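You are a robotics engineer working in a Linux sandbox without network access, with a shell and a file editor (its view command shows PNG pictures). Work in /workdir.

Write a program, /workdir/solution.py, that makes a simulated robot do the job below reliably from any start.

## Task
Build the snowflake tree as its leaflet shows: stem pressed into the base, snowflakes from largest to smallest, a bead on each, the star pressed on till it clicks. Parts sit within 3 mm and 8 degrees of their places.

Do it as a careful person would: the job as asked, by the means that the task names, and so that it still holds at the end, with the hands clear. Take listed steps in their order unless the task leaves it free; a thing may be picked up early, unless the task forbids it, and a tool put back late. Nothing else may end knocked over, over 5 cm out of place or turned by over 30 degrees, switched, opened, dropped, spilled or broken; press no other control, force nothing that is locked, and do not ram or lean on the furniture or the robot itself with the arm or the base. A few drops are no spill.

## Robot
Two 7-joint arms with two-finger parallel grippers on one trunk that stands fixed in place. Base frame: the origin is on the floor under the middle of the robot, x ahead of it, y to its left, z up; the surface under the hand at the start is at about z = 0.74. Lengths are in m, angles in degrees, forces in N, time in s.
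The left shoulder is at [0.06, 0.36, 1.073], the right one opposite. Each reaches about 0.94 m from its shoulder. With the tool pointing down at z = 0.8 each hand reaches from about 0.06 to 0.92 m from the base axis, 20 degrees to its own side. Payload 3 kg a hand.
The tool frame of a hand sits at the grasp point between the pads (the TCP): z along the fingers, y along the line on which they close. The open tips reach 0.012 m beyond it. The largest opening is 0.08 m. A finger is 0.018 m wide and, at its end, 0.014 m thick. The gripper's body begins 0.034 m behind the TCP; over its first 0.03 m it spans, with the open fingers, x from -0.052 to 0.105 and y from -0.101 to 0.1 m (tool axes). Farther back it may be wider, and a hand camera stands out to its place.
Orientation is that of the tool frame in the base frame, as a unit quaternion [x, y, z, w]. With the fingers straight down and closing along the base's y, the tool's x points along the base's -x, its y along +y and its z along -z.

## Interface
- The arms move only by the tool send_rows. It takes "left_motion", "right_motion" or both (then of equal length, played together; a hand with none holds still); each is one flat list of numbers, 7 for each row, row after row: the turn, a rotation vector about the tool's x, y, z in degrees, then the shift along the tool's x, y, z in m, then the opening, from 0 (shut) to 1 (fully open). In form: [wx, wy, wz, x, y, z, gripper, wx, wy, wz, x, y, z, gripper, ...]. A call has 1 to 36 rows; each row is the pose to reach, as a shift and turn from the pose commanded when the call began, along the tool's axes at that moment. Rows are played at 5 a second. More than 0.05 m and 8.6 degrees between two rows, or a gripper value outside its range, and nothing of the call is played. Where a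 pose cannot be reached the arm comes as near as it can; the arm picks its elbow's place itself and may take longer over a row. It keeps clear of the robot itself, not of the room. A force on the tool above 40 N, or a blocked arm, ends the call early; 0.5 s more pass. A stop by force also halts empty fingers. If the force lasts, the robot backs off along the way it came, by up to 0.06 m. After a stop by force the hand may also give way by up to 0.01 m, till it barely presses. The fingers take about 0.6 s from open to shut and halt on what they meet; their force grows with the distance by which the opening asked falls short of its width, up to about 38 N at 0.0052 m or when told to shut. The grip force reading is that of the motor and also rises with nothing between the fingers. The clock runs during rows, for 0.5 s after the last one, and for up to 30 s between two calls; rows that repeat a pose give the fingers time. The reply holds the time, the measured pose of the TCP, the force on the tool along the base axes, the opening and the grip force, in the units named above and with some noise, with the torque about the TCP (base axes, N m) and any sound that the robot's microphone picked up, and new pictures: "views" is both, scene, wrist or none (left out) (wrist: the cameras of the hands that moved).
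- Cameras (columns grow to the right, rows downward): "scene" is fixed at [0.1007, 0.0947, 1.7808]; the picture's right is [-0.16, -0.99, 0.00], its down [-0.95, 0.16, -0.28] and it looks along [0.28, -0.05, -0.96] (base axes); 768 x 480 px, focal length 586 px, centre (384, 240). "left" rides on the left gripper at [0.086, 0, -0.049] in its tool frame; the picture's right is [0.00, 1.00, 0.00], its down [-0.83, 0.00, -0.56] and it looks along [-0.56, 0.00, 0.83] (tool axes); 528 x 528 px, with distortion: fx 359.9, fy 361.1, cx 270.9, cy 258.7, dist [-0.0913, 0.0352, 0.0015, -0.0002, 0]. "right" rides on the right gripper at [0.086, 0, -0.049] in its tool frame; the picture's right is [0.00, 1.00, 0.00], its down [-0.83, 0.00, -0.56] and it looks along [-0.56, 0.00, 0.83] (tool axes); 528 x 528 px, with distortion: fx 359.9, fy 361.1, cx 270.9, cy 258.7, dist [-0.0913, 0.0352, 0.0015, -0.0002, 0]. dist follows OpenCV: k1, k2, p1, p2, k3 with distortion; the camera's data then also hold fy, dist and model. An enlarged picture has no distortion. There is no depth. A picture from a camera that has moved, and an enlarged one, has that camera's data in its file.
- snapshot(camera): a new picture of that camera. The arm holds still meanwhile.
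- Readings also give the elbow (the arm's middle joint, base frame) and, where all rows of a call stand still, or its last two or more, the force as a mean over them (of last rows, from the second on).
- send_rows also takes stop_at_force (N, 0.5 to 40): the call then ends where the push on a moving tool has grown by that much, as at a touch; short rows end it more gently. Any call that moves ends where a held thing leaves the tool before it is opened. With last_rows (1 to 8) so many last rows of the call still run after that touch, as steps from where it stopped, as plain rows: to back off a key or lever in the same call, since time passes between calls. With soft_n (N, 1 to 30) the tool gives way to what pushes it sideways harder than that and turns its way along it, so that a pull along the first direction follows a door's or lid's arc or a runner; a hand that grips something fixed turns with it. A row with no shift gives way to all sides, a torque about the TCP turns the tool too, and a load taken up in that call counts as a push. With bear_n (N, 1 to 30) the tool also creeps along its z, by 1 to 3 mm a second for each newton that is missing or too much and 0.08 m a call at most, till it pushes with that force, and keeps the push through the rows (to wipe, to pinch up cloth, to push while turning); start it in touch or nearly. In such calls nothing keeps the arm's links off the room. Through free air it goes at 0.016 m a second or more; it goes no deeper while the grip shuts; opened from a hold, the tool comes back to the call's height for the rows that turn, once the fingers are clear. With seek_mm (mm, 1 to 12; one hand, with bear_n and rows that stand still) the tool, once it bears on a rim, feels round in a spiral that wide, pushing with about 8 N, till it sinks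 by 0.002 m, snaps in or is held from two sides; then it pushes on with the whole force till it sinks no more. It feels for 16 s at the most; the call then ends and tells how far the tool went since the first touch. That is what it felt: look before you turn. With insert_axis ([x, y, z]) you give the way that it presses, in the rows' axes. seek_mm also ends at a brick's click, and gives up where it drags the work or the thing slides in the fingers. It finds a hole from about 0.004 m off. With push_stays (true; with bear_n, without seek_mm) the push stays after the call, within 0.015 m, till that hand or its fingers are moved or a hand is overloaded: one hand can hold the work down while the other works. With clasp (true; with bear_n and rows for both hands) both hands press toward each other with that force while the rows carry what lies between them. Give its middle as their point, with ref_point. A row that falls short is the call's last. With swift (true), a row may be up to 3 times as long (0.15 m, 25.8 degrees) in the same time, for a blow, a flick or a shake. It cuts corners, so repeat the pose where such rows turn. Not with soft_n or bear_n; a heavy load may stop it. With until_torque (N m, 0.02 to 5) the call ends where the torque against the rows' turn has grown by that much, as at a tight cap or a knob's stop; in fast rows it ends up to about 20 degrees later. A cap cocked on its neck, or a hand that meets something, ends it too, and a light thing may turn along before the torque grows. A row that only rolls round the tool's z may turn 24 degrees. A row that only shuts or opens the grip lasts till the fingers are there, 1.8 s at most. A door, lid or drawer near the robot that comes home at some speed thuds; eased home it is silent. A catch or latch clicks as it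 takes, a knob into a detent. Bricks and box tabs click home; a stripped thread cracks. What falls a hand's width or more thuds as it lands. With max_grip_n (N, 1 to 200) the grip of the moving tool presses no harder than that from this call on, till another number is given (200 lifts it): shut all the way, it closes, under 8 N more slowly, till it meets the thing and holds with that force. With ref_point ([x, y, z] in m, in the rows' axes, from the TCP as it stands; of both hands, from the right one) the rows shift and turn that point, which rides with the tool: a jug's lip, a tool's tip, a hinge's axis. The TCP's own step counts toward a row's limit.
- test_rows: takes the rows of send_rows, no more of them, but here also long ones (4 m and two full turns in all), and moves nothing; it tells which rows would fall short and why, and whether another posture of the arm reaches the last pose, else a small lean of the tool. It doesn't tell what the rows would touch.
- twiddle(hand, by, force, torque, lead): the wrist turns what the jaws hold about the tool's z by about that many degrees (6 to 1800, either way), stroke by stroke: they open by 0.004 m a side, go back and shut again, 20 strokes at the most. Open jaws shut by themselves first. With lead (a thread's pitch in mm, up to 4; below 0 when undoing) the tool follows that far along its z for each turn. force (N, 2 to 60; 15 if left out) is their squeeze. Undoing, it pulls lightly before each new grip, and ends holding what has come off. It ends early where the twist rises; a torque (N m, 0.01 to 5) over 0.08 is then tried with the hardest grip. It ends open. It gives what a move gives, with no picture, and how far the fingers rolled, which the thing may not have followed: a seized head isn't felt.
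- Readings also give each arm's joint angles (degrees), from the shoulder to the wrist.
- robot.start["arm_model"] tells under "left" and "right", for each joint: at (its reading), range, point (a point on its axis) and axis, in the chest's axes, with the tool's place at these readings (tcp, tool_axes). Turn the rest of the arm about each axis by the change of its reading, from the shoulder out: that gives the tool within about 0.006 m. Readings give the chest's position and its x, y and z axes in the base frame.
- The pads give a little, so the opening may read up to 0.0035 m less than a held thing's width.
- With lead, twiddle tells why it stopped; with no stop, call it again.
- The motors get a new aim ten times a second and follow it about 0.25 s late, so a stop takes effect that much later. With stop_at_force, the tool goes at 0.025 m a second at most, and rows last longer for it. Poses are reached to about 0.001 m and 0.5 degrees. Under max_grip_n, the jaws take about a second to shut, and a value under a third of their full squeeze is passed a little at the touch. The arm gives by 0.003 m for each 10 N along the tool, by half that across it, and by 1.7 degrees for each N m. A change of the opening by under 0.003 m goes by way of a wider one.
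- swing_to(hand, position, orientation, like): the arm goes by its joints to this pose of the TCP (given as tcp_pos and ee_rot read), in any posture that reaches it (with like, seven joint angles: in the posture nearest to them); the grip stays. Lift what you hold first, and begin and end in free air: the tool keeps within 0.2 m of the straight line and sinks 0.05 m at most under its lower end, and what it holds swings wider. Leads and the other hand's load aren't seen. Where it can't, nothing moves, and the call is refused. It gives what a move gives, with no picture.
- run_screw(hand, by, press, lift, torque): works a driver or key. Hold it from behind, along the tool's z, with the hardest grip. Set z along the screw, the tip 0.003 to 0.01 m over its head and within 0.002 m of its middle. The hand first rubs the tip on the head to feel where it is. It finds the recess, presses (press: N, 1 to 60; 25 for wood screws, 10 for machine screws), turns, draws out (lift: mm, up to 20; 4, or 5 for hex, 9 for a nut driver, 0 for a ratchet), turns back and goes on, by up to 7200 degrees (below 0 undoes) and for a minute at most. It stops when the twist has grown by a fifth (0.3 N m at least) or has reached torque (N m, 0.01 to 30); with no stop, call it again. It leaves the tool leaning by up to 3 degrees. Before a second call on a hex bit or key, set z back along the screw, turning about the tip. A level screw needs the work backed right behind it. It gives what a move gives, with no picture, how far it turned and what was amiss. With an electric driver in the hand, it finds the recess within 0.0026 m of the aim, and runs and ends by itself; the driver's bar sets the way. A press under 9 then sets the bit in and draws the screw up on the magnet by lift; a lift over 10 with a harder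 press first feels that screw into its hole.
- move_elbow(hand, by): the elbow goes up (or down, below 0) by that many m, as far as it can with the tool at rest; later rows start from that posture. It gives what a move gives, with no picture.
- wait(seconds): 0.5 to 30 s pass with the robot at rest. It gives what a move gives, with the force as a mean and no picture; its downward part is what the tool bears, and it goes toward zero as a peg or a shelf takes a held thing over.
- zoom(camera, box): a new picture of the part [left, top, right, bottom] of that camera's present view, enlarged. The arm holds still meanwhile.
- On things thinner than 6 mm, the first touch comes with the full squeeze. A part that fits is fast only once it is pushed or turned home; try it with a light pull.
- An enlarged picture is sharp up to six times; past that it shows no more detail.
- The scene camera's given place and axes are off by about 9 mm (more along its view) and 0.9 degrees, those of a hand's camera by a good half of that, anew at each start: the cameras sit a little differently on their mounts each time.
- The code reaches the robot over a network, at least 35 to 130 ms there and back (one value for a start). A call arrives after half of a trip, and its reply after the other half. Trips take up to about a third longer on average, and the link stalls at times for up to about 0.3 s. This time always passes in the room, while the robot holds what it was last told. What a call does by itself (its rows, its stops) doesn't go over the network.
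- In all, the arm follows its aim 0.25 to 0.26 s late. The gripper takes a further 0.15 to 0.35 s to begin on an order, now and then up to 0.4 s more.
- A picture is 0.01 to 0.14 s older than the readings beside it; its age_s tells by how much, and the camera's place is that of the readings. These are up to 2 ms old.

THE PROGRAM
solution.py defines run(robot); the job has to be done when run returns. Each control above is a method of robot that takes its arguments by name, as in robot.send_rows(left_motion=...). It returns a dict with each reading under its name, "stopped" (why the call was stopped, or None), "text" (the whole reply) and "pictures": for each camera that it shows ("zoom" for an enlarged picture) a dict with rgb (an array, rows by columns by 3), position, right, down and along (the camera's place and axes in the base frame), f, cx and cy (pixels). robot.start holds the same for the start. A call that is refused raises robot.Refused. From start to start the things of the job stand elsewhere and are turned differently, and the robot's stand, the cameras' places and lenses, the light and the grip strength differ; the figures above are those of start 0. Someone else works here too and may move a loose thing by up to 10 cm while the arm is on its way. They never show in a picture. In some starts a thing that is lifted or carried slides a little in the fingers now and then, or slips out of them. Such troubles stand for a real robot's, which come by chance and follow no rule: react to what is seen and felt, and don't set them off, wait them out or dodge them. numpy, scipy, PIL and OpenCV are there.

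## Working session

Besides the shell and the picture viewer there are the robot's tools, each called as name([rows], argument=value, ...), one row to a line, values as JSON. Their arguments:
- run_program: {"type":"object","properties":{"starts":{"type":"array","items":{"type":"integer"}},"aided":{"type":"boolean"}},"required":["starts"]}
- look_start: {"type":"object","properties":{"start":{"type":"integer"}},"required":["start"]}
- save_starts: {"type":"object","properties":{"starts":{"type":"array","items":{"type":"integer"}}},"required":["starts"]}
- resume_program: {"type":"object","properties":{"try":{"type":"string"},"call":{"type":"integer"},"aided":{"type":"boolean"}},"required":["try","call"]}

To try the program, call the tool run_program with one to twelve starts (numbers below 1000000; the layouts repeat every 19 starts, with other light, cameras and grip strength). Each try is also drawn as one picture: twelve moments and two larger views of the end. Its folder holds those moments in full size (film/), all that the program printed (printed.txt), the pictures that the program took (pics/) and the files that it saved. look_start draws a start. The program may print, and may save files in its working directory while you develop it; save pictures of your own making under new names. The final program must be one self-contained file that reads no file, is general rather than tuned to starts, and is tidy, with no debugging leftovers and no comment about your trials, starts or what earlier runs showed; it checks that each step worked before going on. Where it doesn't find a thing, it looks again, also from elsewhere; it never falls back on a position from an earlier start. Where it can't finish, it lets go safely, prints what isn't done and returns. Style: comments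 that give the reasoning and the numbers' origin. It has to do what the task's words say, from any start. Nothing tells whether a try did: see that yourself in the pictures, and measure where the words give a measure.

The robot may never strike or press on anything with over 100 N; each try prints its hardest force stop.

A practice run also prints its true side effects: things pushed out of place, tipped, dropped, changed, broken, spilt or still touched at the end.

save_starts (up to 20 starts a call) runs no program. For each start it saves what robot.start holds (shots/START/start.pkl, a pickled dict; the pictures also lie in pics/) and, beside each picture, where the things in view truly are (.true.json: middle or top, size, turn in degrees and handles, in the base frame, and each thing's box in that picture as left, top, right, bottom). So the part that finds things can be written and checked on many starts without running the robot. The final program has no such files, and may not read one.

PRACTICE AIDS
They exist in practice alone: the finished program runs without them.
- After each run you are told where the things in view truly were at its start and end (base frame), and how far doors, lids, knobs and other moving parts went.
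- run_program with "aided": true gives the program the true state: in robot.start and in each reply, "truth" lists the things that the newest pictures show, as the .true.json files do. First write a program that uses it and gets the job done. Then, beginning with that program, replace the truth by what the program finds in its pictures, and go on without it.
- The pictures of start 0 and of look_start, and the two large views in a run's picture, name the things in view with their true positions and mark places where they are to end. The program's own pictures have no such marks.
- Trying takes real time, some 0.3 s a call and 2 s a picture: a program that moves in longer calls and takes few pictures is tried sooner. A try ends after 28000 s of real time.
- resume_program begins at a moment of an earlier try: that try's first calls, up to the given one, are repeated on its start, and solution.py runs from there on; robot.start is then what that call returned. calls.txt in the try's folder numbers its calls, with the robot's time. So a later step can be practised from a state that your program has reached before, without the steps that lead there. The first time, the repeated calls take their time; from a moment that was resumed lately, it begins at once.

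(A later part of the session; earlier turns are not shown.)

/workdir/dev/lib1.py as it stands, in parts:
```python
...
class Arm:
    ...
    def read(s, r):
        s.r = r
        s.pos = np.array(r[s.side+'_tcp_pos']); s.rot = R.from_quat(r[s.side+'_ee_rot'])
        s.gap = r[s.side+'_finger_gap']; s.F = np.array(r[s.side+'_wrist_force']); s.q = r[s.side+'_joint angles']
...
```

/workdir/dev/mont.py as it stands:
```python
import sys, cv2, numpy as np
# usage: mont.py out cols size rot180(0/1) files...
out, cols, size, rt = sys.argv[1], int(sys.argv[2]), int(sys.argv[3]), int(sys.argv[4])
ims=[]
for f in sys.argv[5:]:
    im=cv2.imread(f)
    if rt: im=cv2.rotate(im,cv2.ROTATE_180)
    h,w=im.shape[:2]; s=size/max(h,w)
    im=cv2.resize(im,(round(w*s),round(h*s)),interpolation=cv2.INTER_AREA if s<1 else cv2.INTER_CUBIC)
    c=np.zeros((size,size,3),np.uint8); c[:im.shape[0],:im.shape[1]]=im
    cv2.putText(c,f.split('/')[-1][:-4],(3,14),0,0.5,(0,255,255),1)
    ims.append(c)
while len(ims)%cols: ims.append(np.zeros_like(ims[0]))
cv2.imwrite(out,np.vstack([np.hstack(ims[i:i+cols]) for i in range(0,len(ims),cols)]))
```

run_program(starts=[6,7,9], aided=true)

```text
start 6: the program crashed; ended at 40 s after 32 calls; force stops 1, the hardest at 44 N; side effects: none; picture: runs/010_start6/film.png
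truly, at the start (base frame, m): huge green snowflake middle [0.735, 0.25, 0.766], turned -90.0 degrees; red wooden bead middle [0.839, 0.156, 0.75], turned -13.0 degrees; large white snowflake middle [0.74, -0.305, 0.766], turned -67.0 degrees; red wooden bead middle [0.499, 0.019, 0.759], turned -7.0 degrees; large green snowflake middle [0.59, 0.24, 0.766], turned -44.0 degrees; red wooden bead middle [0.829, 0.222, 0.747], turned 164.0 degrees; medium white snowflake middle [0.6, -0.3, 0.766], turned -21.0 degrees; red wooden bead middle [0.465, -0.135, 0.747], turned 69.0 degrees; medium green snowflake middle [0.75, 0.115, 0.766], turned 2.0 degrees; red wooden bead middle [0.648, -0.144, 0.759], turned 93.0 degrees; small white snowflake middle [0.755, -0.175, 0.766], turned 25.0 degrees; red wooden bead middle [0.611, 0.054, 0.759], turned 7.0 degrees; small green snowflake middle [0.64, 0.12, 0.766], turned 48.0 degrees; red wooden bead middle [0.679, 0.056, 0.759], turned 167.0 degrees; tree stem middle [0.65, -0.18, 0.845], turned -90.0 degrees; gold star topper middle [0.535, -0.225, 0.783], turned -90.0 degrees
truly, at the end (base frame, m): huge green snowflake middle [0.735, 0.25, 0.766], turned -90.0 degrees; red wooden bead middle [0.839, 0.156, 0.75], turned -13.0 degrees; large white snowflake middle [0.74, -0.305, 0.766], turned -67.0 degrees; red wooden bead middle [0.499, 0.019, 0.759], turned -7.0 degrees; large green snowflake middle [0.59, 0.24, 0.766], turned -44.0 degrees; red wooden bead middle [0.829, 0.222, 0.747], turned 164.0 degrees; medium white snowflake middle [0.6, -0.3, 0.766], turned -21.0 degrees; red wooden bead middle [0.465, -0.135, 0.747], turned 69.0 degrees; medium green snowflake middle [0.75, 0.115, 0.766], turned 2.0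 degrees; red wooden bead middle [0.648, -0.144, 0.759], turned 93.0 degrees; small white snowflake middle [0.755, -0.175, 0.766], turned 25.0 degrees; red wooden bead middle [0.611, 0.054, 0.759], turned 7.0 degrees; small green snowflake middle [0.64, 0.12, 0.766], turned 48.0 degrees; red wooden bead middle [0.679, 0.056, 0.759], turned 167.0 degrees; tree stem middle [0.65, -0.18, 0.845], turned -90.0 degrees; gold star topper middle [0.535, -0.225, 0.783], turned -90.0 degrees
stopped: stopped in row 7 (left hand): the force on the tool passed its limit at 44 N (the readings are from after the stop); the commanded pose is now the measured one
Traceback (most recent call last):
  File "solution.py", line 75, in run
    A.look(M+[dx,s*dy,0], dist, s*head, lean, hold=1); r=robot.snapshot(camera=A.side)
    ~~~~~~^^^^^^^^^^^^^^^^^^^^^^^^^^^^^^^^^^^^^^^^^^^
  File "solution.py", line 39, in look
    return s.go(pos, head, lean, **kw)
           ~~~~^^^^^^^^^^^^^^^^^^^^^^^
  File "solution.py", line 30, in go
    r = s.robot.send_rows(**{s.side+'_motion': [float(v) for row in rows for v in row]}, **k)
Refused: row 1 steps farther than a row can; nothing moved

start 7: the program ran to its end; ended at 56 s after 44 calls; force stops 0; side effects: none; picture: runs/010_start7/film.png
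truly, at the start (base frame, m): huge green snowflake middle [0.735, 0.25, 0.766], turned -90.0 degrees; red wooden bead middle [0.507, -0.017, 0.759], turned 75.0 degrees; large white snowflake middle [0.74, -0.305, 0.766], turned -67.0 degrees; red wooden bead middle [0.609, 0.058, 0.759], turned 158.0 degrees; large green snowflake middle [0.59, 0.24, 0.766], turned -44.0 degrees; red wooden bead middle [0.473, -0.216, 0.75], turned -155.0 degrees; medium white snowflake middle [0.6, -0.3, 0.766], turned -21.0 degrees; red wooden bead middle [0.853, 0.143, 0.747], turned -43.0 degrees; medium green snowflake middle [0.75, 0.115, 0.766], turned 2.0 degrees; red wooden bead middle [0.458, -0.275, 0.747], turned -103.0 degrees; small white snowflake middle [0.755, -0.175, 0.766], turned 25.0 degrees; red wooden bead middle [0.563, -0.048, 0.759], turned -107.0 degrees; small green snowflake middle [0.64, 0.12, 0.766], turned 48.0 degrees; red wooden bead middle [0.63, -0.425, 0.747], turned 79.0 degrees; tree stem middle [0.65, -0.18, 0.845], turned -90.0 degrees; gold star topper middle [0.535, -0.225, 0.783], turned -90.0 degrees
truly, at the end (base frame, m): huge green snowflake middle [0.735, 0.25, 0.766], turned -90.0 degrees; red wooden bead middle [0.507, -0.017, 0.759], turned 75.0 degrees; large white snowflake middle [0.74, -0.305, 0.766], turned -67.0 degrees; red wooden bead middle [0.609, 0.058, 0.759], turned 158.0 degrees; large green snowflake middle [0.59, 0.24, 0.766], turned -44.0 degrees; red wooden bead middle [0.473, -0.216, 0.75], turned -155.0 degrees; medium white snowflake middle [0.6, -0.3, 0.766], turned -21.0 degrees; red wooden bead middle [0.853, 0.143, 0.747], turned -43.0 degrees; medium green snowflake middle [0.75, 0.115, 0.766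], turned 2.0 degrees; red wooden bead middle [0.458, -0.275, 0.747], turned -103.0 degrees; small white snowflake middle [0.755, -0.175, 0.766], turned 25.0 degrees; red wooden bead middle [0.563, -0.048, 0.759], turned -107.0 degrees; small green snowflake middle [0.64, 0.12, 0.766], turned 48.0 degrees; red wooden bead middle [0.63, -0.425, 0.747], turned 79.0 degrees; tree stem middle [0.65, -0.18, 0.845], turned -90.0 degrees; gold star topper middle [0.535, -0.225, 0.783], turned -90.0 degrees

start 9: the program ran to its end; ended at 59 s after 44 calls; force stops 0; side effects: none; picture: runs/010_start9/film.png
truly, at the start (base frame, m): huge green snowflake middle [0.735, 0.2, 0.766], turned -90.0 degrees; red wooden bead middle [0.81, -0.001, 0.759], turned -40.0 degrees; large white snowflake middle [0.74, -0.355, 0.766], turned -67.0 degrees; red wooden bead middle [0.826, -0.139, 0.751], turned 108.0 degrees; large green snowflake middle [0.59, 0.19, 0.766], turned -44.0 degrees; red wooden bead middle [0.627, -0.269, 0.759], turned -148.0 degrees; medium white snowflake middle [0.6, -0.35, 0.766], turned -21.0 degrees; red wooden bead middle [0.451, -0.305, 0.747], turned -120.0 degrees; medium green snowflake middle [0.75, 0.065, 0.766], turned 2.0 degrees; red wooden bead middle [0.468, -0.254, 0.747], turned 161.0 degrees; small white snowflake middle [0.755, -0.225, 0.766], turned 25.0 degrees; red wooden bead middle [0.588, -0.033, 0.759], turned 131.0 degrees; small green snowflake middle [0.64, 0.07, 0.766], turned 48.0 degrees; red wooden bead middle [0.762, -0.157, 0.759], turned 79.0 degrees; tree stem middle [0.65, -0.23, 0.845], turned -90.0 degrees; gold star topper middle [0.535, -0.275, 0.783], turned -90.0 degrees
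truly, at the end (base frame, m): huge green snowflake middle [0.735, 0.2, 0.766], turned -90.0 degrees; red wooden bead middle [0.81, -0.001, 0.759], turned -40.0 degrees; large white snowflake middle [0.74, -0.355, 0.766], turned -67.0 degrees; red wooden bead middle [0.826, -0.139, 0.751], turned 108.0 degrees; large green snowflake middle [0.59, 0.19, 0.766], turned -44.0 degrees; red wooden bead middle [0.627, -0.269, 0.759], turned -148.0 degrees; medium white snowflake middle [0.6, -0.35, 0.766], turned -21.0 degrees; red wooden bead middle [0.451, -0.305, 0.747], turned -120.0 degrees; medium green snowflake middle [0.75, 0.065, 0.766], turned 2.0 degrees; red wooden bead middle [0.468, -0.254, 0.747], turned 161.0 degrees; small white snowflake middle [0.755, -0.225, 0.766], turned 25.0 degrees; red wooden bead middle [0.588, -0.033, 0.759], turned 131.0 degrees; small green snowflake middle [0.64, 0.07, 0.766], turned 48.0 degrees; red wooden bead middle [0.762, -0.157, 0.759], turned 79.0 degrees; tree stem middle [0.65, -0.23, 0.845], turned -90.0 degrees; gold star topper middle [0.535, -0.275, 0.783], turned -90.0 degrees
```

```bash
cd /workdir; ls runs/010_start6; cut -c1-900 runs/010_start6/log.txt | head -8; python3 dev/mont.py /tmp/a.png 6 260 0 runs/010_start6/pics/0[0-9][1-9]_left.png runs/010_start6/pics/0[1-9]0_left.png runs/010_start*/pics/*zoom.png
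```

```text
calls.txt
film
film.png
log.txt
pics
printed.txt
solution.py
{'stopped': None, 'text': 'right hand would fall short: row 1, 2 (row 1: the arm is stretched; short by 0.279 m and 47.0 degrees; another posture of the arm reaches the last pose)', 'right hand would fall short': 'row 1, 2 (row 1: the arm is stretched; short by 0.279 m and 47.0 degrees; another posture of the arm reaches the last pose)', 'truth': [{'name': 'huge green snowflake', 'centre': [0.735, 0.25, 0.766], 'size': [0.114, 0.099, 0.004], 'yaw': -90.0, 'tilt': 0, 'foot_top_z': [0.764, 0.768]}, {'name': 'red wooden bead', 'centre': [0.839, 0.156, 0.75], 'size': [0.021, 0.021, 0.015], 'yaw': -13.0, 'tilt': 150, 'foot_top_z': [0.738, 0.763]}, {'name': 'large white snowflake', 'centre': [0.74, -0.305, 0.766], 'size': [0.104, 0.09, 0.004], 'yaw': -67.0, 'tilt': 0, 'foot_top_z': [0.764, 0.768]}, {'name': 'red wooden bead', 'centre': [0.499, 0.019, 0.759], 'size': [0.021, 0.021, 0.015], 'yaw
{'stopped': None, 'text': 'right hand would fall short: row 3 (row 3: joint 2, 7 at its end (1 is at the shoulder); short by 0.001 m and 33.0 degrees; another posture of the arm reaches the last pose)', 'right hand would fall short': 'row 3 (row 3: joint 2, 7 at its end (1 is at the shoulder); short by 0.001 m and 33.0 degrees; another posture of the arm reaches the last pose)', 'truth': [{'name': 'huge green snowflake', 'centre': [0.735, 0.25, 0.766], 'size': [0.114, 0.099, 0.004], 'yaw': -90.0, 'tilt': 0, 'foot_top_z': [0.764, 0.768]}, {'name': 'red wooden bead', 'centre': [0.839, 0.156, 0.75], 'size': [0.021, 0.021, 0.015], 'yaw': -13.0, 'tilt': 150, 'foot_top_z': [0.738, 0.763]}, {'name': 'large white snowflake', 'centre': [0.74, -0.305, 0.766], 'size': [0.104, 0.09, 0.004], 'yaw': -67.0, 'tilt': 0, 'foot_top_z':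 [0.764, 0.768]}, {'name': 'red wooden bead', 'centre': [0.499, 0.019, 0
{'stopped': None, 'text': 'every row is in reach', 'every row is in reach': '', 'truth': [{'name': 'huge green snowflake', 'centre': [0.735, 0.25, 0.766], 'size': [0.114, 0.099, 0.004], 'yaw': -90.0, 'tilt': 0, 'foot_top_z': [0.764, 0.768]}, {'name': 'red wooden bead', 'centre': [0.839, 0.156, 0.75], 'size': [0.021, 0.021, 0.015], 'yaw': -13.0, 'tilt': 150, 'foot_top_z': [0.738, 0.763]}, {'name': 'large white snowflake', 'centre': [0.74, -0.305, 0.766], 'size': [0.104, 0.09, 0.004], 'yaw': -67.0, 'tilt': 0, 'foot_top_z': [0.764, 0.768]}, {'name': 'red wooden bead', 'centre': [0.499, 0.019, 0.759], 'size': [0.021, 0.021, 0.015], 'yaw': -7.0, 'tilt': 0, 'foot_top_z': [0.752, 0.767]}, {'name': 'large green snowflake', 'centre': [0.59, 0.24, 0.766], 'size': [0.094, 0.081, 0.004], 'yaw': -44.0, 'tilt': 0, 'foot_top_z': [0.764, 0.768]}, {'name': 'red wooden bead', 'centre': [0.829, 0.222, 0.74
left [0.6725 0.1704 1.0639] [-0.      0.0004  0.0007] [11.0, 47.9, 6.4, 45.8, 5.1, 119.0, 17.9] dict_keys(['left'])
left [0.5618 0.1351 1.0626] [-0.0009 -0.0022  0.0003] [12.5, 3.6, 12.4, 114.5, -2.8, 66.8, -18.7] dict_keys(['left'])
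left [0.6502 0.108  1.0436] [0.0002 0.0006 0.0004] [21.7, 29.8, 13.3, 81.8, -33.8, 90.9, -49.2] dict_keys(['left'])
left [0.7177 0.0867 1.0716] [-0.0001 -0.0011 -0.0003] [7.4, 29.7, 23.0, 80.0, -21.9, 70.4, -100.7] dict_keys(['left'])
left [0.6104 0.055  1.023 ] [ 0.0005 -0.0004 -0.0002] [11.8, 10.7, 22.0, 118.8, -50.7, 40.6, -90.8] dict_keys(['left'])
```

View /tmp/a.png

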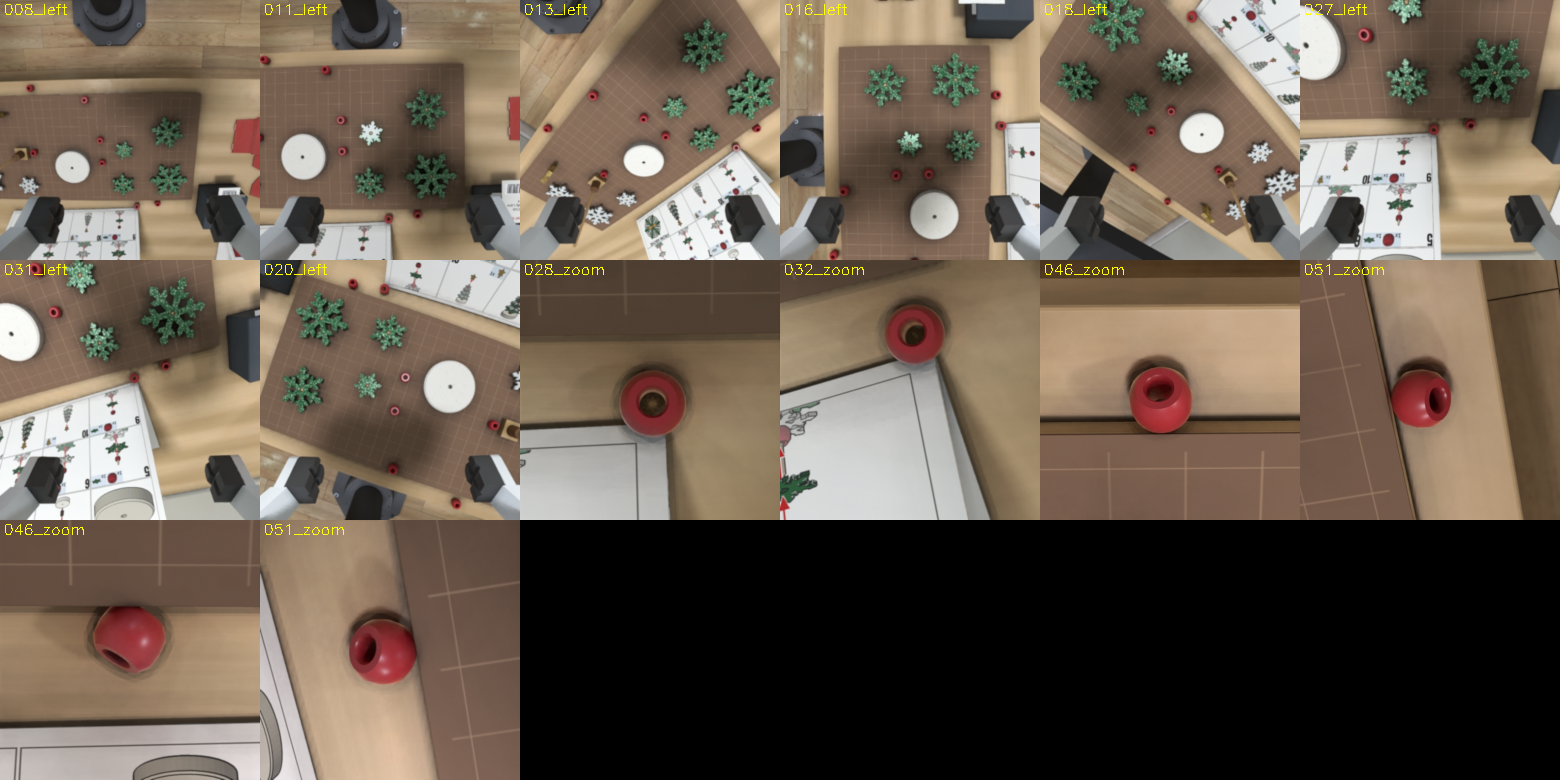

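```bash
cd /workdir; cat > dev/colors.py <<'EOF'
import pickle, json, numpy as np, cv2
np.set_printoptions(precision=2, suppress=True, linewidth=170)
def proj(p, X):
    d = np.asarray(X)-p['position']; x,y,z = d@p['right'], d@p['down'], d@p['along']
    x,y = x/z,y/z
    if 'dist' in p:
        k=p['dist']; r2=x*x+y*y; s=1+k[0]*r2+k[1]*r2*r2; x,y=x*s,y*s
    return p['f']*x+p['cx'], p['f']*y+p['cy']
rows={}
for i in range(19):
    d=pickle.load(open(f'shots/{i}/start.pkl','rb'))
    t=json.load(open(f'shots/{i}/pics/000_scene.true.json'))['things']
    s=[x for x in t if x['name']=='tree stem'][0]['centre']; o=np.array([s[0]-.45,s[1]+.13,0])
    for cam in ('left','right','scene'):
        p=d['pictures'][cam]; im=p['rgb'].astype(float)+4
        out={}
        for name,pts in dict(mat=[(.48,.23,.752),(.47,-.31,.752),(.36,.2,.752),(.58,-.05,.752),(.48,-.19,.752)],table=[(.64,.15,.74),(.64,-.3,.74),(.64,-.05,.74),(.5,-.39,.74)],base=[(.49,.0,.774),(.49,.04,.774),(.47,.02,.774)]).items():
            v=[]
            for X in pts:
                u,w=proj(p,o+X)
                if 10<u<im.shape[1]-10 and 10<w<(340 if cam!='scene' else 470): v.append(np.median(im[int(w)-3:int(w)+4,int(u)-3:int(u)+4].reshape(-1,3),0))
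            if v:
                c=np.median(v,0); out[name]=np.array([np.log(c[0]/c[1]),np.log(c[1]/c[2]),c[1]])
        if cam!='scene':
          for k,v in out.items():
            rows.setdefault(k,[]).append(v)
            if k!='mat' and 'mat' in out: rows.setdefault(k+'-mat',[]).append(np.r_[(v-out['mat'])[:2], v[2]/out['mat'][2]])
for k,v in rows.items():
    v=np.array(v); print(k,len(v),'min',v.min(0),'p10',np.percentile(v,10,0),'med',np.median(v,0),'p90',np.percentile(v,90,0),'max',v.max(0), 'a-b', np.percentile(v[:,0]-v[:,1],[0,50,100]))
EOF
python3 dev/colors.py
cat > dev/chroma.py <<'EOF'
import sys, cv2, numpy as np
rows=[]
for f in sys.argv[1:]:
    im=cv2.imread(f); x=cv2.GaussianBlur(im.astype(np.float32),(0,0),0.8)+4
    a=np.log(x[...,2]/x[...,1]); b=np.log(x[...,1]/x[...,0])
    col=lambda v,lo,hi: cv2.applyColorMap(np.clip((v-lo)/(hi-lo)*255,0,255).astype(np.uint8),cv2.COLORMAP_TURBO)
    rows.append(cv2.resize(np.vstack([im,col(a,-0.4,0.9),col(b,-0.2,0.9)]),(320,960),interpolation=cv2.INTER_AREA))
cv2.imwrite('/tmp/a.png',np.hstack(rows))
EOF
python3 dev/chroma.py runs/005_start4/pics/036_right.png runs/008_start4/pics/068_left.png runs/008_start4/pics/085_right.png runs/010_start6/pics/011_left.png runs/004_start3/pics/005_zoom.png
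```

```text
mat 36 min [ 0.15  0.08 73.  ] p10 [ 0.18  0.14 80.  ] med [ 0.23  0.18 92.5 ] p90 [  0.27   0.23 108.  ] max [  0.31   0.28 121.5 ] a-b [-0.01  0.05  0.17]
table 36 min [ 0.07  0.14 91.5 ] p10 [  0.1    0.18 135.  ] med [  0.15   0.22 163.75] p90 [  0.2    0.27 192.  ] max [  0.24   0.35 205.5 ] a-b [-0.15 -0.08  0.05]
table-mat 34 min [-0.15  0.03  1.12] p10 [-0.09  0.03  1.5 ] med [-0.08  0.04  1.77] p90 [-0.06  0.08  2.04] max [0.01 0.1  2.28] a-b [-0.23 -0.13 -0.03]
base 23 min [ -0.02  -0.01 189.  ] p10 [ -0.01   0.   196.4 ] med [  0.02   0.02 226.  ] p90 [  0.05   0.07 248.6 ] max [  0.08   0.09 259.  ] a-b [-0.07 -0.    0.03]
base-mat 23 min [-0.31 -0.24  2.13] p10 [-0.26 -0.17  2.21] med [-0.21 -0.16  2.41] p90 [-0.2  -0.14  2.67] max [-0.2  -0.14  3.09] a-b [-0.16 -0.05 -0.03]
```

View /tmp/a.png

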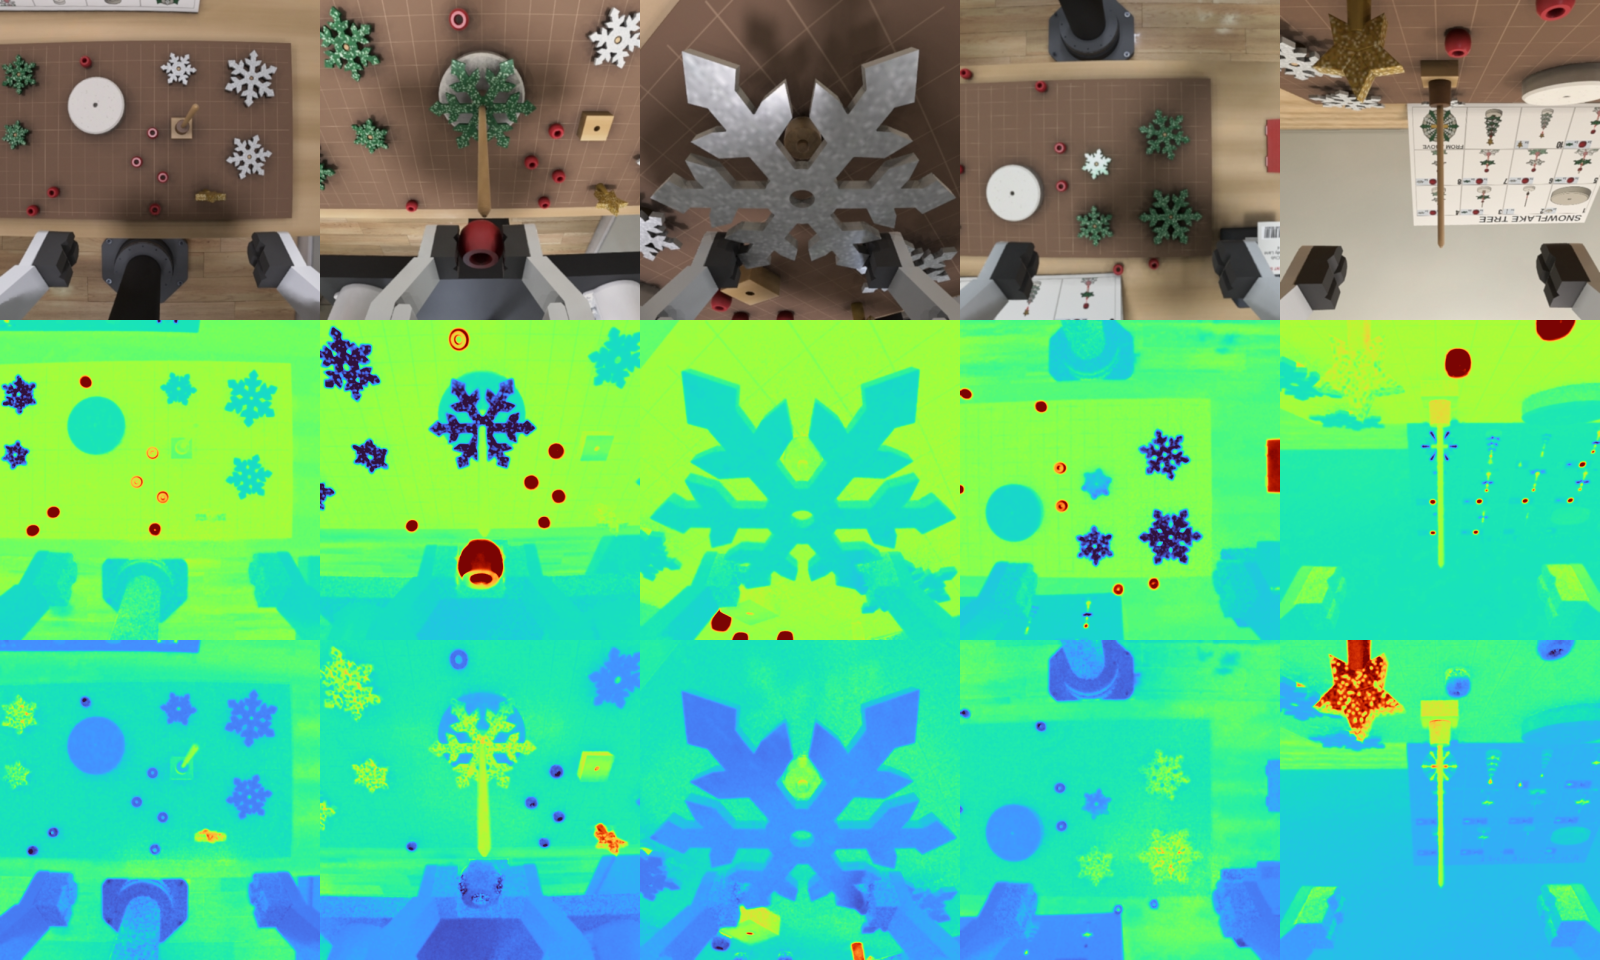

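```bash
cd /workdir; cat > dev/p1_pictures.py <<'EOF'
# ------------------------------------------------------------------ poses and pictures
# A pose is a 4x4 matrix in the base frame.

UP = np.array([0.0, 0.0, 1.0])


def pose(turn=np.eye(3), place=(0, 0, 0)):
    result = np.eye(4)
    result[:3, :3], result[:3, 3] = turn, place
    return result


def turn_about(axis, degrees):
    return Rotation.from_euler(axis, degrees, degrees=True).as_matrix()


def turn_by(vector):
    return Rotation.from_rotvec(vector).as_matrix()


def turn_between(start, end):
    """The least turn that takes the unit vector `start` to `end`."""
    normal = np.cross(start, end)
    size = np.linalg.norm(normal)
    return turn_by(normal / max(size, 1e-9) * np.arctan2(size, start @ end))


def apply(transform, points):
    return np.asarray(points, float) @ transform[:3, :3].T + transform[:3, 3]


def shifted(transform, by):
    return pose(transform[:3, :3], transform[:3, 3] + by)


def unit(vector):
    return vector / np.maximum(np.linalg.norm(vector, axis=-1, keepdims=True), 1e-12)


def angle_between(first, second):
    return np.degrees(np.arccos(np.clip(first @ second, -1, 1)))


def bearing(vector):
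    return np.degrees(np.arctan2(vector[1], vector[0]))


def towards(degrees):
    return turn_about("z", degrees)[:, 0]


def wrapped(degrees, period=360):
    return (degrees + period / 2) % period - period / 2


def apart(first, second):
    """Distance of two points as seen from above."""
    return float(np.hypot(first[0] - second[0], first[1] - second[1]))


def hand_turn(heading, lean=0.0):
    """Fingers down and the camera toward `heading`; `lean` swings the fingers toward the camera's side."""
    return turn_about("z", heading) @ turn_about("y", -lean) @ turn_about("x", 180)


class Lens:
    """What is learnt about one camera during the run: its true seat on its mount, and its colour cast."""

    def __init__(self):
        self.seat = np.eye(4)
        self.cast = None


class View:
    """A picture without distortion, in colour ratios that shade and exposure leave alone.

    warm = ln(R/G) and yellow = ln(G/B) are 0 on white. The mat reads about (0.22, 0.16), the table
    (0.14, 0.24), the stem (0.22, 0.38); beads are over 0.45 in warm, green under -0.15, gold over 0.5
    in yellow.
    """

    def __init__(self, picture, lens):
        self.lens = lens
        self.given = pose(np.column_stack([picture["right"], picture["down"], picture["along"]]),
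                          picture["position"])
        self.given[:3, :3] = Rotation.from_matrix(self.given[:3, :3]).as_matrix()
        self.focal = np.array([picture["f"], picture.get("fy", picture["f"])], float)
        self.centre = np.array([picture["cx"], picture["cy"]], float) - 0.5
        rgb = np.asarray(picture["rgb"], np.float32)
        if "dist" in picture:
            matrix = np.array([[self.focal[0], 0, self.centre[0]], [0, self.focal[1], self.centre[1]], [0, 0, 1]])
            rgb = cv2.undistort(rgb, matrix, np.asarray(picture["dist"], float))
        self.size = np.array(rgb.shape[1::-1])
        self.light = np.log(rgb.mean(axis=2) + 4)
        logs = np.log(cv2.GaussianBlur(rgb, (0, 0), 0.7) + 4)  # the 4 keeps the grain of dark pixels down
        self.warm, self.yellow = logs[..., 0] - logs[..., 1], logs[..., 1] - logs[..., 2]
        if lens.cast is None:
            pale = (abs(self.warm) < 0.1) & (abs(self.yellow) < 0.13) & (rgb.min(2) > 110) & (rgb.max(2) < 245)
            lens.cast = np.median([self.warm[pale], self.yellow[pale]], axis=1) if pale.sum() > 300 else np.zeros(2)
        self.warm -= lens.cast[0]
        self.yellow -= lens.cast[1]
        self.hidden = np.zeros(self.warm.shape, np.uint8)  # where the robot's own fingers are

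    @property
    def frame(self):
        return self.given @ self.lens.seat

    @property
    def eye(self):
        return self.frame[:3, 3]

    def project(self, points):
        local = apply(np.linalg.inv(self.frame), points)
        return local[..., :2] / np.maximum(local[..., 2:], 0.005) * self.focal + self.centre

    def rays(self, pixels):
        flat = (np.asarray(pixels, float) - self.centre) / self.focal
        return np.concatenate([flat, np.ones(flat.shape[:-1] + (1,))], axis=-1) @ self.frame[:3, :3].T

    def at_height(self, pixels, height):
        """Where the rays through these pixels meet the level plane at that height."""
        rays = self.rays(pixels)
        return self.eye + rays * ((height - self.eye[2]) / np.minimum(rays[..., 2:], -1e-3))

    def pixels_per_metre(self, point):
        return self.focal[0] / max((np.asarray(point) - self.eye) @ self.frame[:3, 2], 0.005)

    def shows(self, pixels, border=2):
        """Which of these pixels lie in the picture and not behind a finger."""
        inside = np.all((pixels >= border) & (pixels <= self.size - 1 - border), axis=-1)
        return inside & (sample(self.hidden, pixels, cv2.INTER_NEAREST) == 0)

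    def mat_mask(self):
        warm, yellow = (cv2.GaussianBlur(plane, (0, 0), 1.5) for plane in (self.warm, self.yellow))
        return (warm > 0.14) & (warm < 0.36) & (warm - yellow > -0.01) & (self.hidden == 0)


def sample(image, pixels, how=cv2.INTER_LINEAR):
    pixels = np.asarray(pixels, np.float32)
    count = pixels[..., 0].size
    if count == 0:
        return np.zeros(pixels.shape[:-1], image.dtype)
    grid = pixels if pixels.ndim == 3 else pixels.reshape(1, count, 2)
    return cv2.remap(image, grid, None, how, borderMode=cv2.BORDER_REPLICATE).reshape(pixels.shape[:-1])


def ramp(values, zero, one):
    return np.clip((values - zero) / (one - zero), 0, 1).astype(np.float32)


def disc(radius):
    return cv2.getStructuringElement(cv2.MORPH_ELLIPSE, (2 * radius + 1, 2 * radius + 1))


EOF
cat > dev/p2_calib.py <<'EOF'
# ------------------------------------------------------------------ camera calibration
# The hand cameras sit up to about 8 mm and 1 degree off their given places, and the holes allow under
# 3 mm. The mat's printed grid serves as the calibration target.

def grid_marks(view, most=900):
    """Pixels on the mat's thin bright grid lines, and the direction of the line at each."""
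    def slope(rows, columns):
        return ndimage.gaussian_filter(view.light, 1.1, order=(rows, columns))

    xx, xy, yy = slope(0, 2), slope(1, 1), slope(2, 0)
    spread = np.hypot((xx - yy) / 2, xy)
    sharp, blunt = (xx + yy) / 2 - spread, (xx + yy) / 2 + spread
    line = np.arctan2(xy, (xx - yy) / 2) / 2
    across = np.stack([-np.sin(line), np.cos(line)], axis=-1)
    offset = -(slope(0, 1) * across[..., 0] + slope(1, 0) * across[..., 1]) / np.minimum(sharp, -1e-6)
    on_mat = cv2.erode(view.mat_mask().astype(np.uint8), disc(5)) > 0
    rows, columns = np.nonzero(on_mat & (abs(offset) < 0.6) & (sharp < -0.006) & (abs(blunt) < -0.4 * sharp))
    # Of the stronger half, which is clear of the grain, take marks evenly from the whole picture.
    strong = np.nonzero(sharp[rows, columns] <= np.median(sharp[rows, columns]))[0] if len(rows) else rows
    chosen = strong[::len(strong) // most + 1]
    rows, columns = rows[chosen], columns[chosen]
    across = across[rows, columns]
    pixels = np.column_stack([columns, rows]) + across * offset[rows, columns, None]
    return pixels, across[:, ::-1] * [1, -1]


def calibrate(views, height):
    """Set the seat of the views' camera. Returns the mat's height and turn, and the share of marks that fit.

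    The views are added one by one: each then starts within half a grid square of where the earlier
    ones put the lines.
    """
    lens = views[0].lens

    def lines_of(view, marks, z):
        points = view.at_height(marks[0], z)
        steps = view.at_height(marks[0] + marks[1], z) - points
        return points, np.arctan2(steps[:, 1], steps[:, 0])

    def misses(values, batch):
        lens.seat = pose(turn_by(values[:3]), values[3:6])
        result = []
        for view, pixels, family in batch:
            local = (view.at_height(pixels, values[6]) - middle) @ turn_by(UP * values[7])
            place = local[np.arange(len(local)), family] - values[8:10][family]
            result.append(wrapped(place, GRID_PITCH) / 0.0004)
        return np.concatenate(result)

    def with_priors(values, batch):
        return np.concatenate([misses(values, batch), 3 * (values[:7] - expected) / doubt])

    expected = np.array([0, 0, 0, 0, 0, 0, height])
    doubt = np.array([0.006] * 3 + [0.003] * 3 + [0.004])
    values, batch, middle = np.concatenate([expected, np.zeros(3)]), [], None
    lens.seat = np.eye(4)
    for view in views:
        marks = grid_marks(view)
        if len(marks[0]) < 100:
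            continue
        points, directions = lines_of(view, marks, values[6])
        if not batch:
            middle = points.mean(axis=0)
            values[7] = np.angle(np.exp(4j * directions).sum()) / 4
        family = (abs(np.cos(directions - values[7])) > 0.7).astype(int)
        if not batch:
            local = (points - middle) @ turn_by(UP * values[7])
            for axis in (0, 1):
                wave = np.exp(2j * np.pi * local[family == axis, axis] / GRID_PITCH).sum()
                values[8 + axis] = np.angle(wave) / (2 * np.pi) * GRID_PITCH
        square = abs(np.sin(2 * (directions - values[7]))) < 0.45
        batch.append((view, marks[0][square], family[square]))
        for scale in (8.0, 1.5):
            values = least_squares(with_priors, values, args=(batch,), loss="cauchy", f_scale=scale,
                                   x_scale=0.003, max_nfev=20).x
    if len(batch) < 3:
        return height, 0.0, 0.0
    share = min(np.mean(abs(misses(values, [entry])) < 2) for entry in batch)
    return values[6], np.degrees(values[7]), share


EOF
cat > dev/head.py <<'EOF'
import cv2
import numpy as np
from scipy import ndimage
from scipy.optimize import least_squares
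from scipy.spatial.transform import Rotation
GRID_PITCH = 0.025
EOF
cat > dev/off.py <<'EOF'
import json, glob, time, sys
for f in ('head','p1_pictures','p2_calib'): exec(open(f'/workdir/dev/{f}.py').read())
np.set_printoptions(precision=4, suppress=True, linewidth=170)
def pic(path):
    p = json.load(open(path[:-4]+'.json')); p['rgb'] = cv2.imread(path)[..., ::-1]; return p
EOF
cat > dev/t1.py <<'EOF'
exec(open('/workdir/dev/off.py').read())
for run in ('010_start6','010_start7','010_start9'):
  for side in ('left','right'):
    fs = sorted(glob.glob(f'runs/{run}/pics/*_{side}.png'))[1:7]
    if len(fs)<6: continue
    lens = Lens(); vs = [View(pic(f), lens) for f in fs]
    if run=='010_start6':
        m = grid_marks(vs[1]); P = vs[1].at_height(m[0], 0.752)
        ps = np.arange(0.015,0.032,0.0001); print('pitch', [ps[np.argmax([abs(np.exp(2j*np.pi*P[:,k]/p).sum()) for p in ps])] for k in (0,1)])
    for sub in (vs[1:], vs[1:4], vs[3:]):
        t=time.time(); r = calibrate(sub, 0.752)
        print(run, side, np.array(r), lens.seat[:3,3]*1000, Rotation.from_matrix(lens.seat[:3,:3]).as_rotvec(degrees=True), lens.cast, round(time.time()-t,1))
EOF
python3 dev/t1.py
```

```text
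pitch [np.float64(0.025599999999999935), np.float64(0.025499999999999936)]
010_start6 left [ 0.7555 -0.4741  0.6854] [ 0.4216 -3.2455  6.1084] [-0.1533 -0.3881  1.1479] [-0.0103  0.0032] 1.0
010_start6 left [ 0.7562 -0.7382  0.9501] [ 1.0324 -3.6757  5.5307] [-0.1843 -0.4319  1.3925] [-0.0103  0.0032] 0.5
010_start6 left [0.7544 0.4701 0.9812] [-1.526  -3.9971  7.1047] [-0.1864 -0.2255  0.2133] [-0.0103  0.0032] 0.5
010_start7 left [0.736  1.0342 0.1481] [-0.0298 28.8083 21.9752] [ 0.0629 -0.1391 -0.7681] [0.0761 0.0553] 1.7
010_start7 left [ 0.742  -2.3416  0.2259] [-2.4432 30.0009 15.7799] [ 0.1039 -0.0189  2.5975] [0.0761 0.0553] 0.7
010_start7 left [0.7561 0.8613 0.976 ] [-2.8433  3.7764  1.334 ] [ 0.073   0.0321 -0.5833] [0.0761 0.0553] 0.4
010_start7 right [0.7557 0.5686 0.6655] [ -0.0868  -1.0692 -12.4422] [ 0.2026  0.6459 -0.1572] [0.0288 0.0181] 0.8
010_start7 right [0.7559 0.6763 0.9611] [ -0.2021  -1.7042 -12.5304] [ 0.1448  0.6036 -0.273 ] [0.0288 0.0181] 0.5
010_start7 right [ 0.6362 -1.866   0.4899] [ 93.7474 -16.7964 106.7824] [0.1757 0.6088 2.3043] [0.0288 0.0181] 0.6
010_start9 left [ 0.755  -0.1893  0.6772] [-4.6579  6.0685  2.3996] [-0.1477  0.1384 -0.2015] [ 0.0147 -0.0147] 0.9
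010_start9 left [ 0.7552 -0.4323  0.9777] [-4.0526  5.5293  2.3882] [-0.1909  0.1464  0.0272] [ 0.0147 -0.0147] 0.3
010_start9 left [ 0.8372 10.3065  0.1993] [  3.167   13.6061 -80.202 ] [ -0.0283   0.1546 -10.7149] [ 0.0147 -0.0147] 0.6
010_start9 right [0.759  3.21   0.0964] [-108.7022   95.0163   16.7769] [-0.1707  0.2537 -3.3344] [ 0.0165 -0.0161] 1.2
010_start9 right [0.754  2.0485 0.1243] [-109.9466   93.0514   22.1152] [-0.1163  0.2233 -2.1702] [ 0.0165 -0.0161] 0.4
010_start9 right [ 0.7695 -4.1161  0.5746] [-118.1257    9.9837    5.8239] [-0.1677  0.061   3.9891] [ 0.0165 -0.0161] 0.5
```

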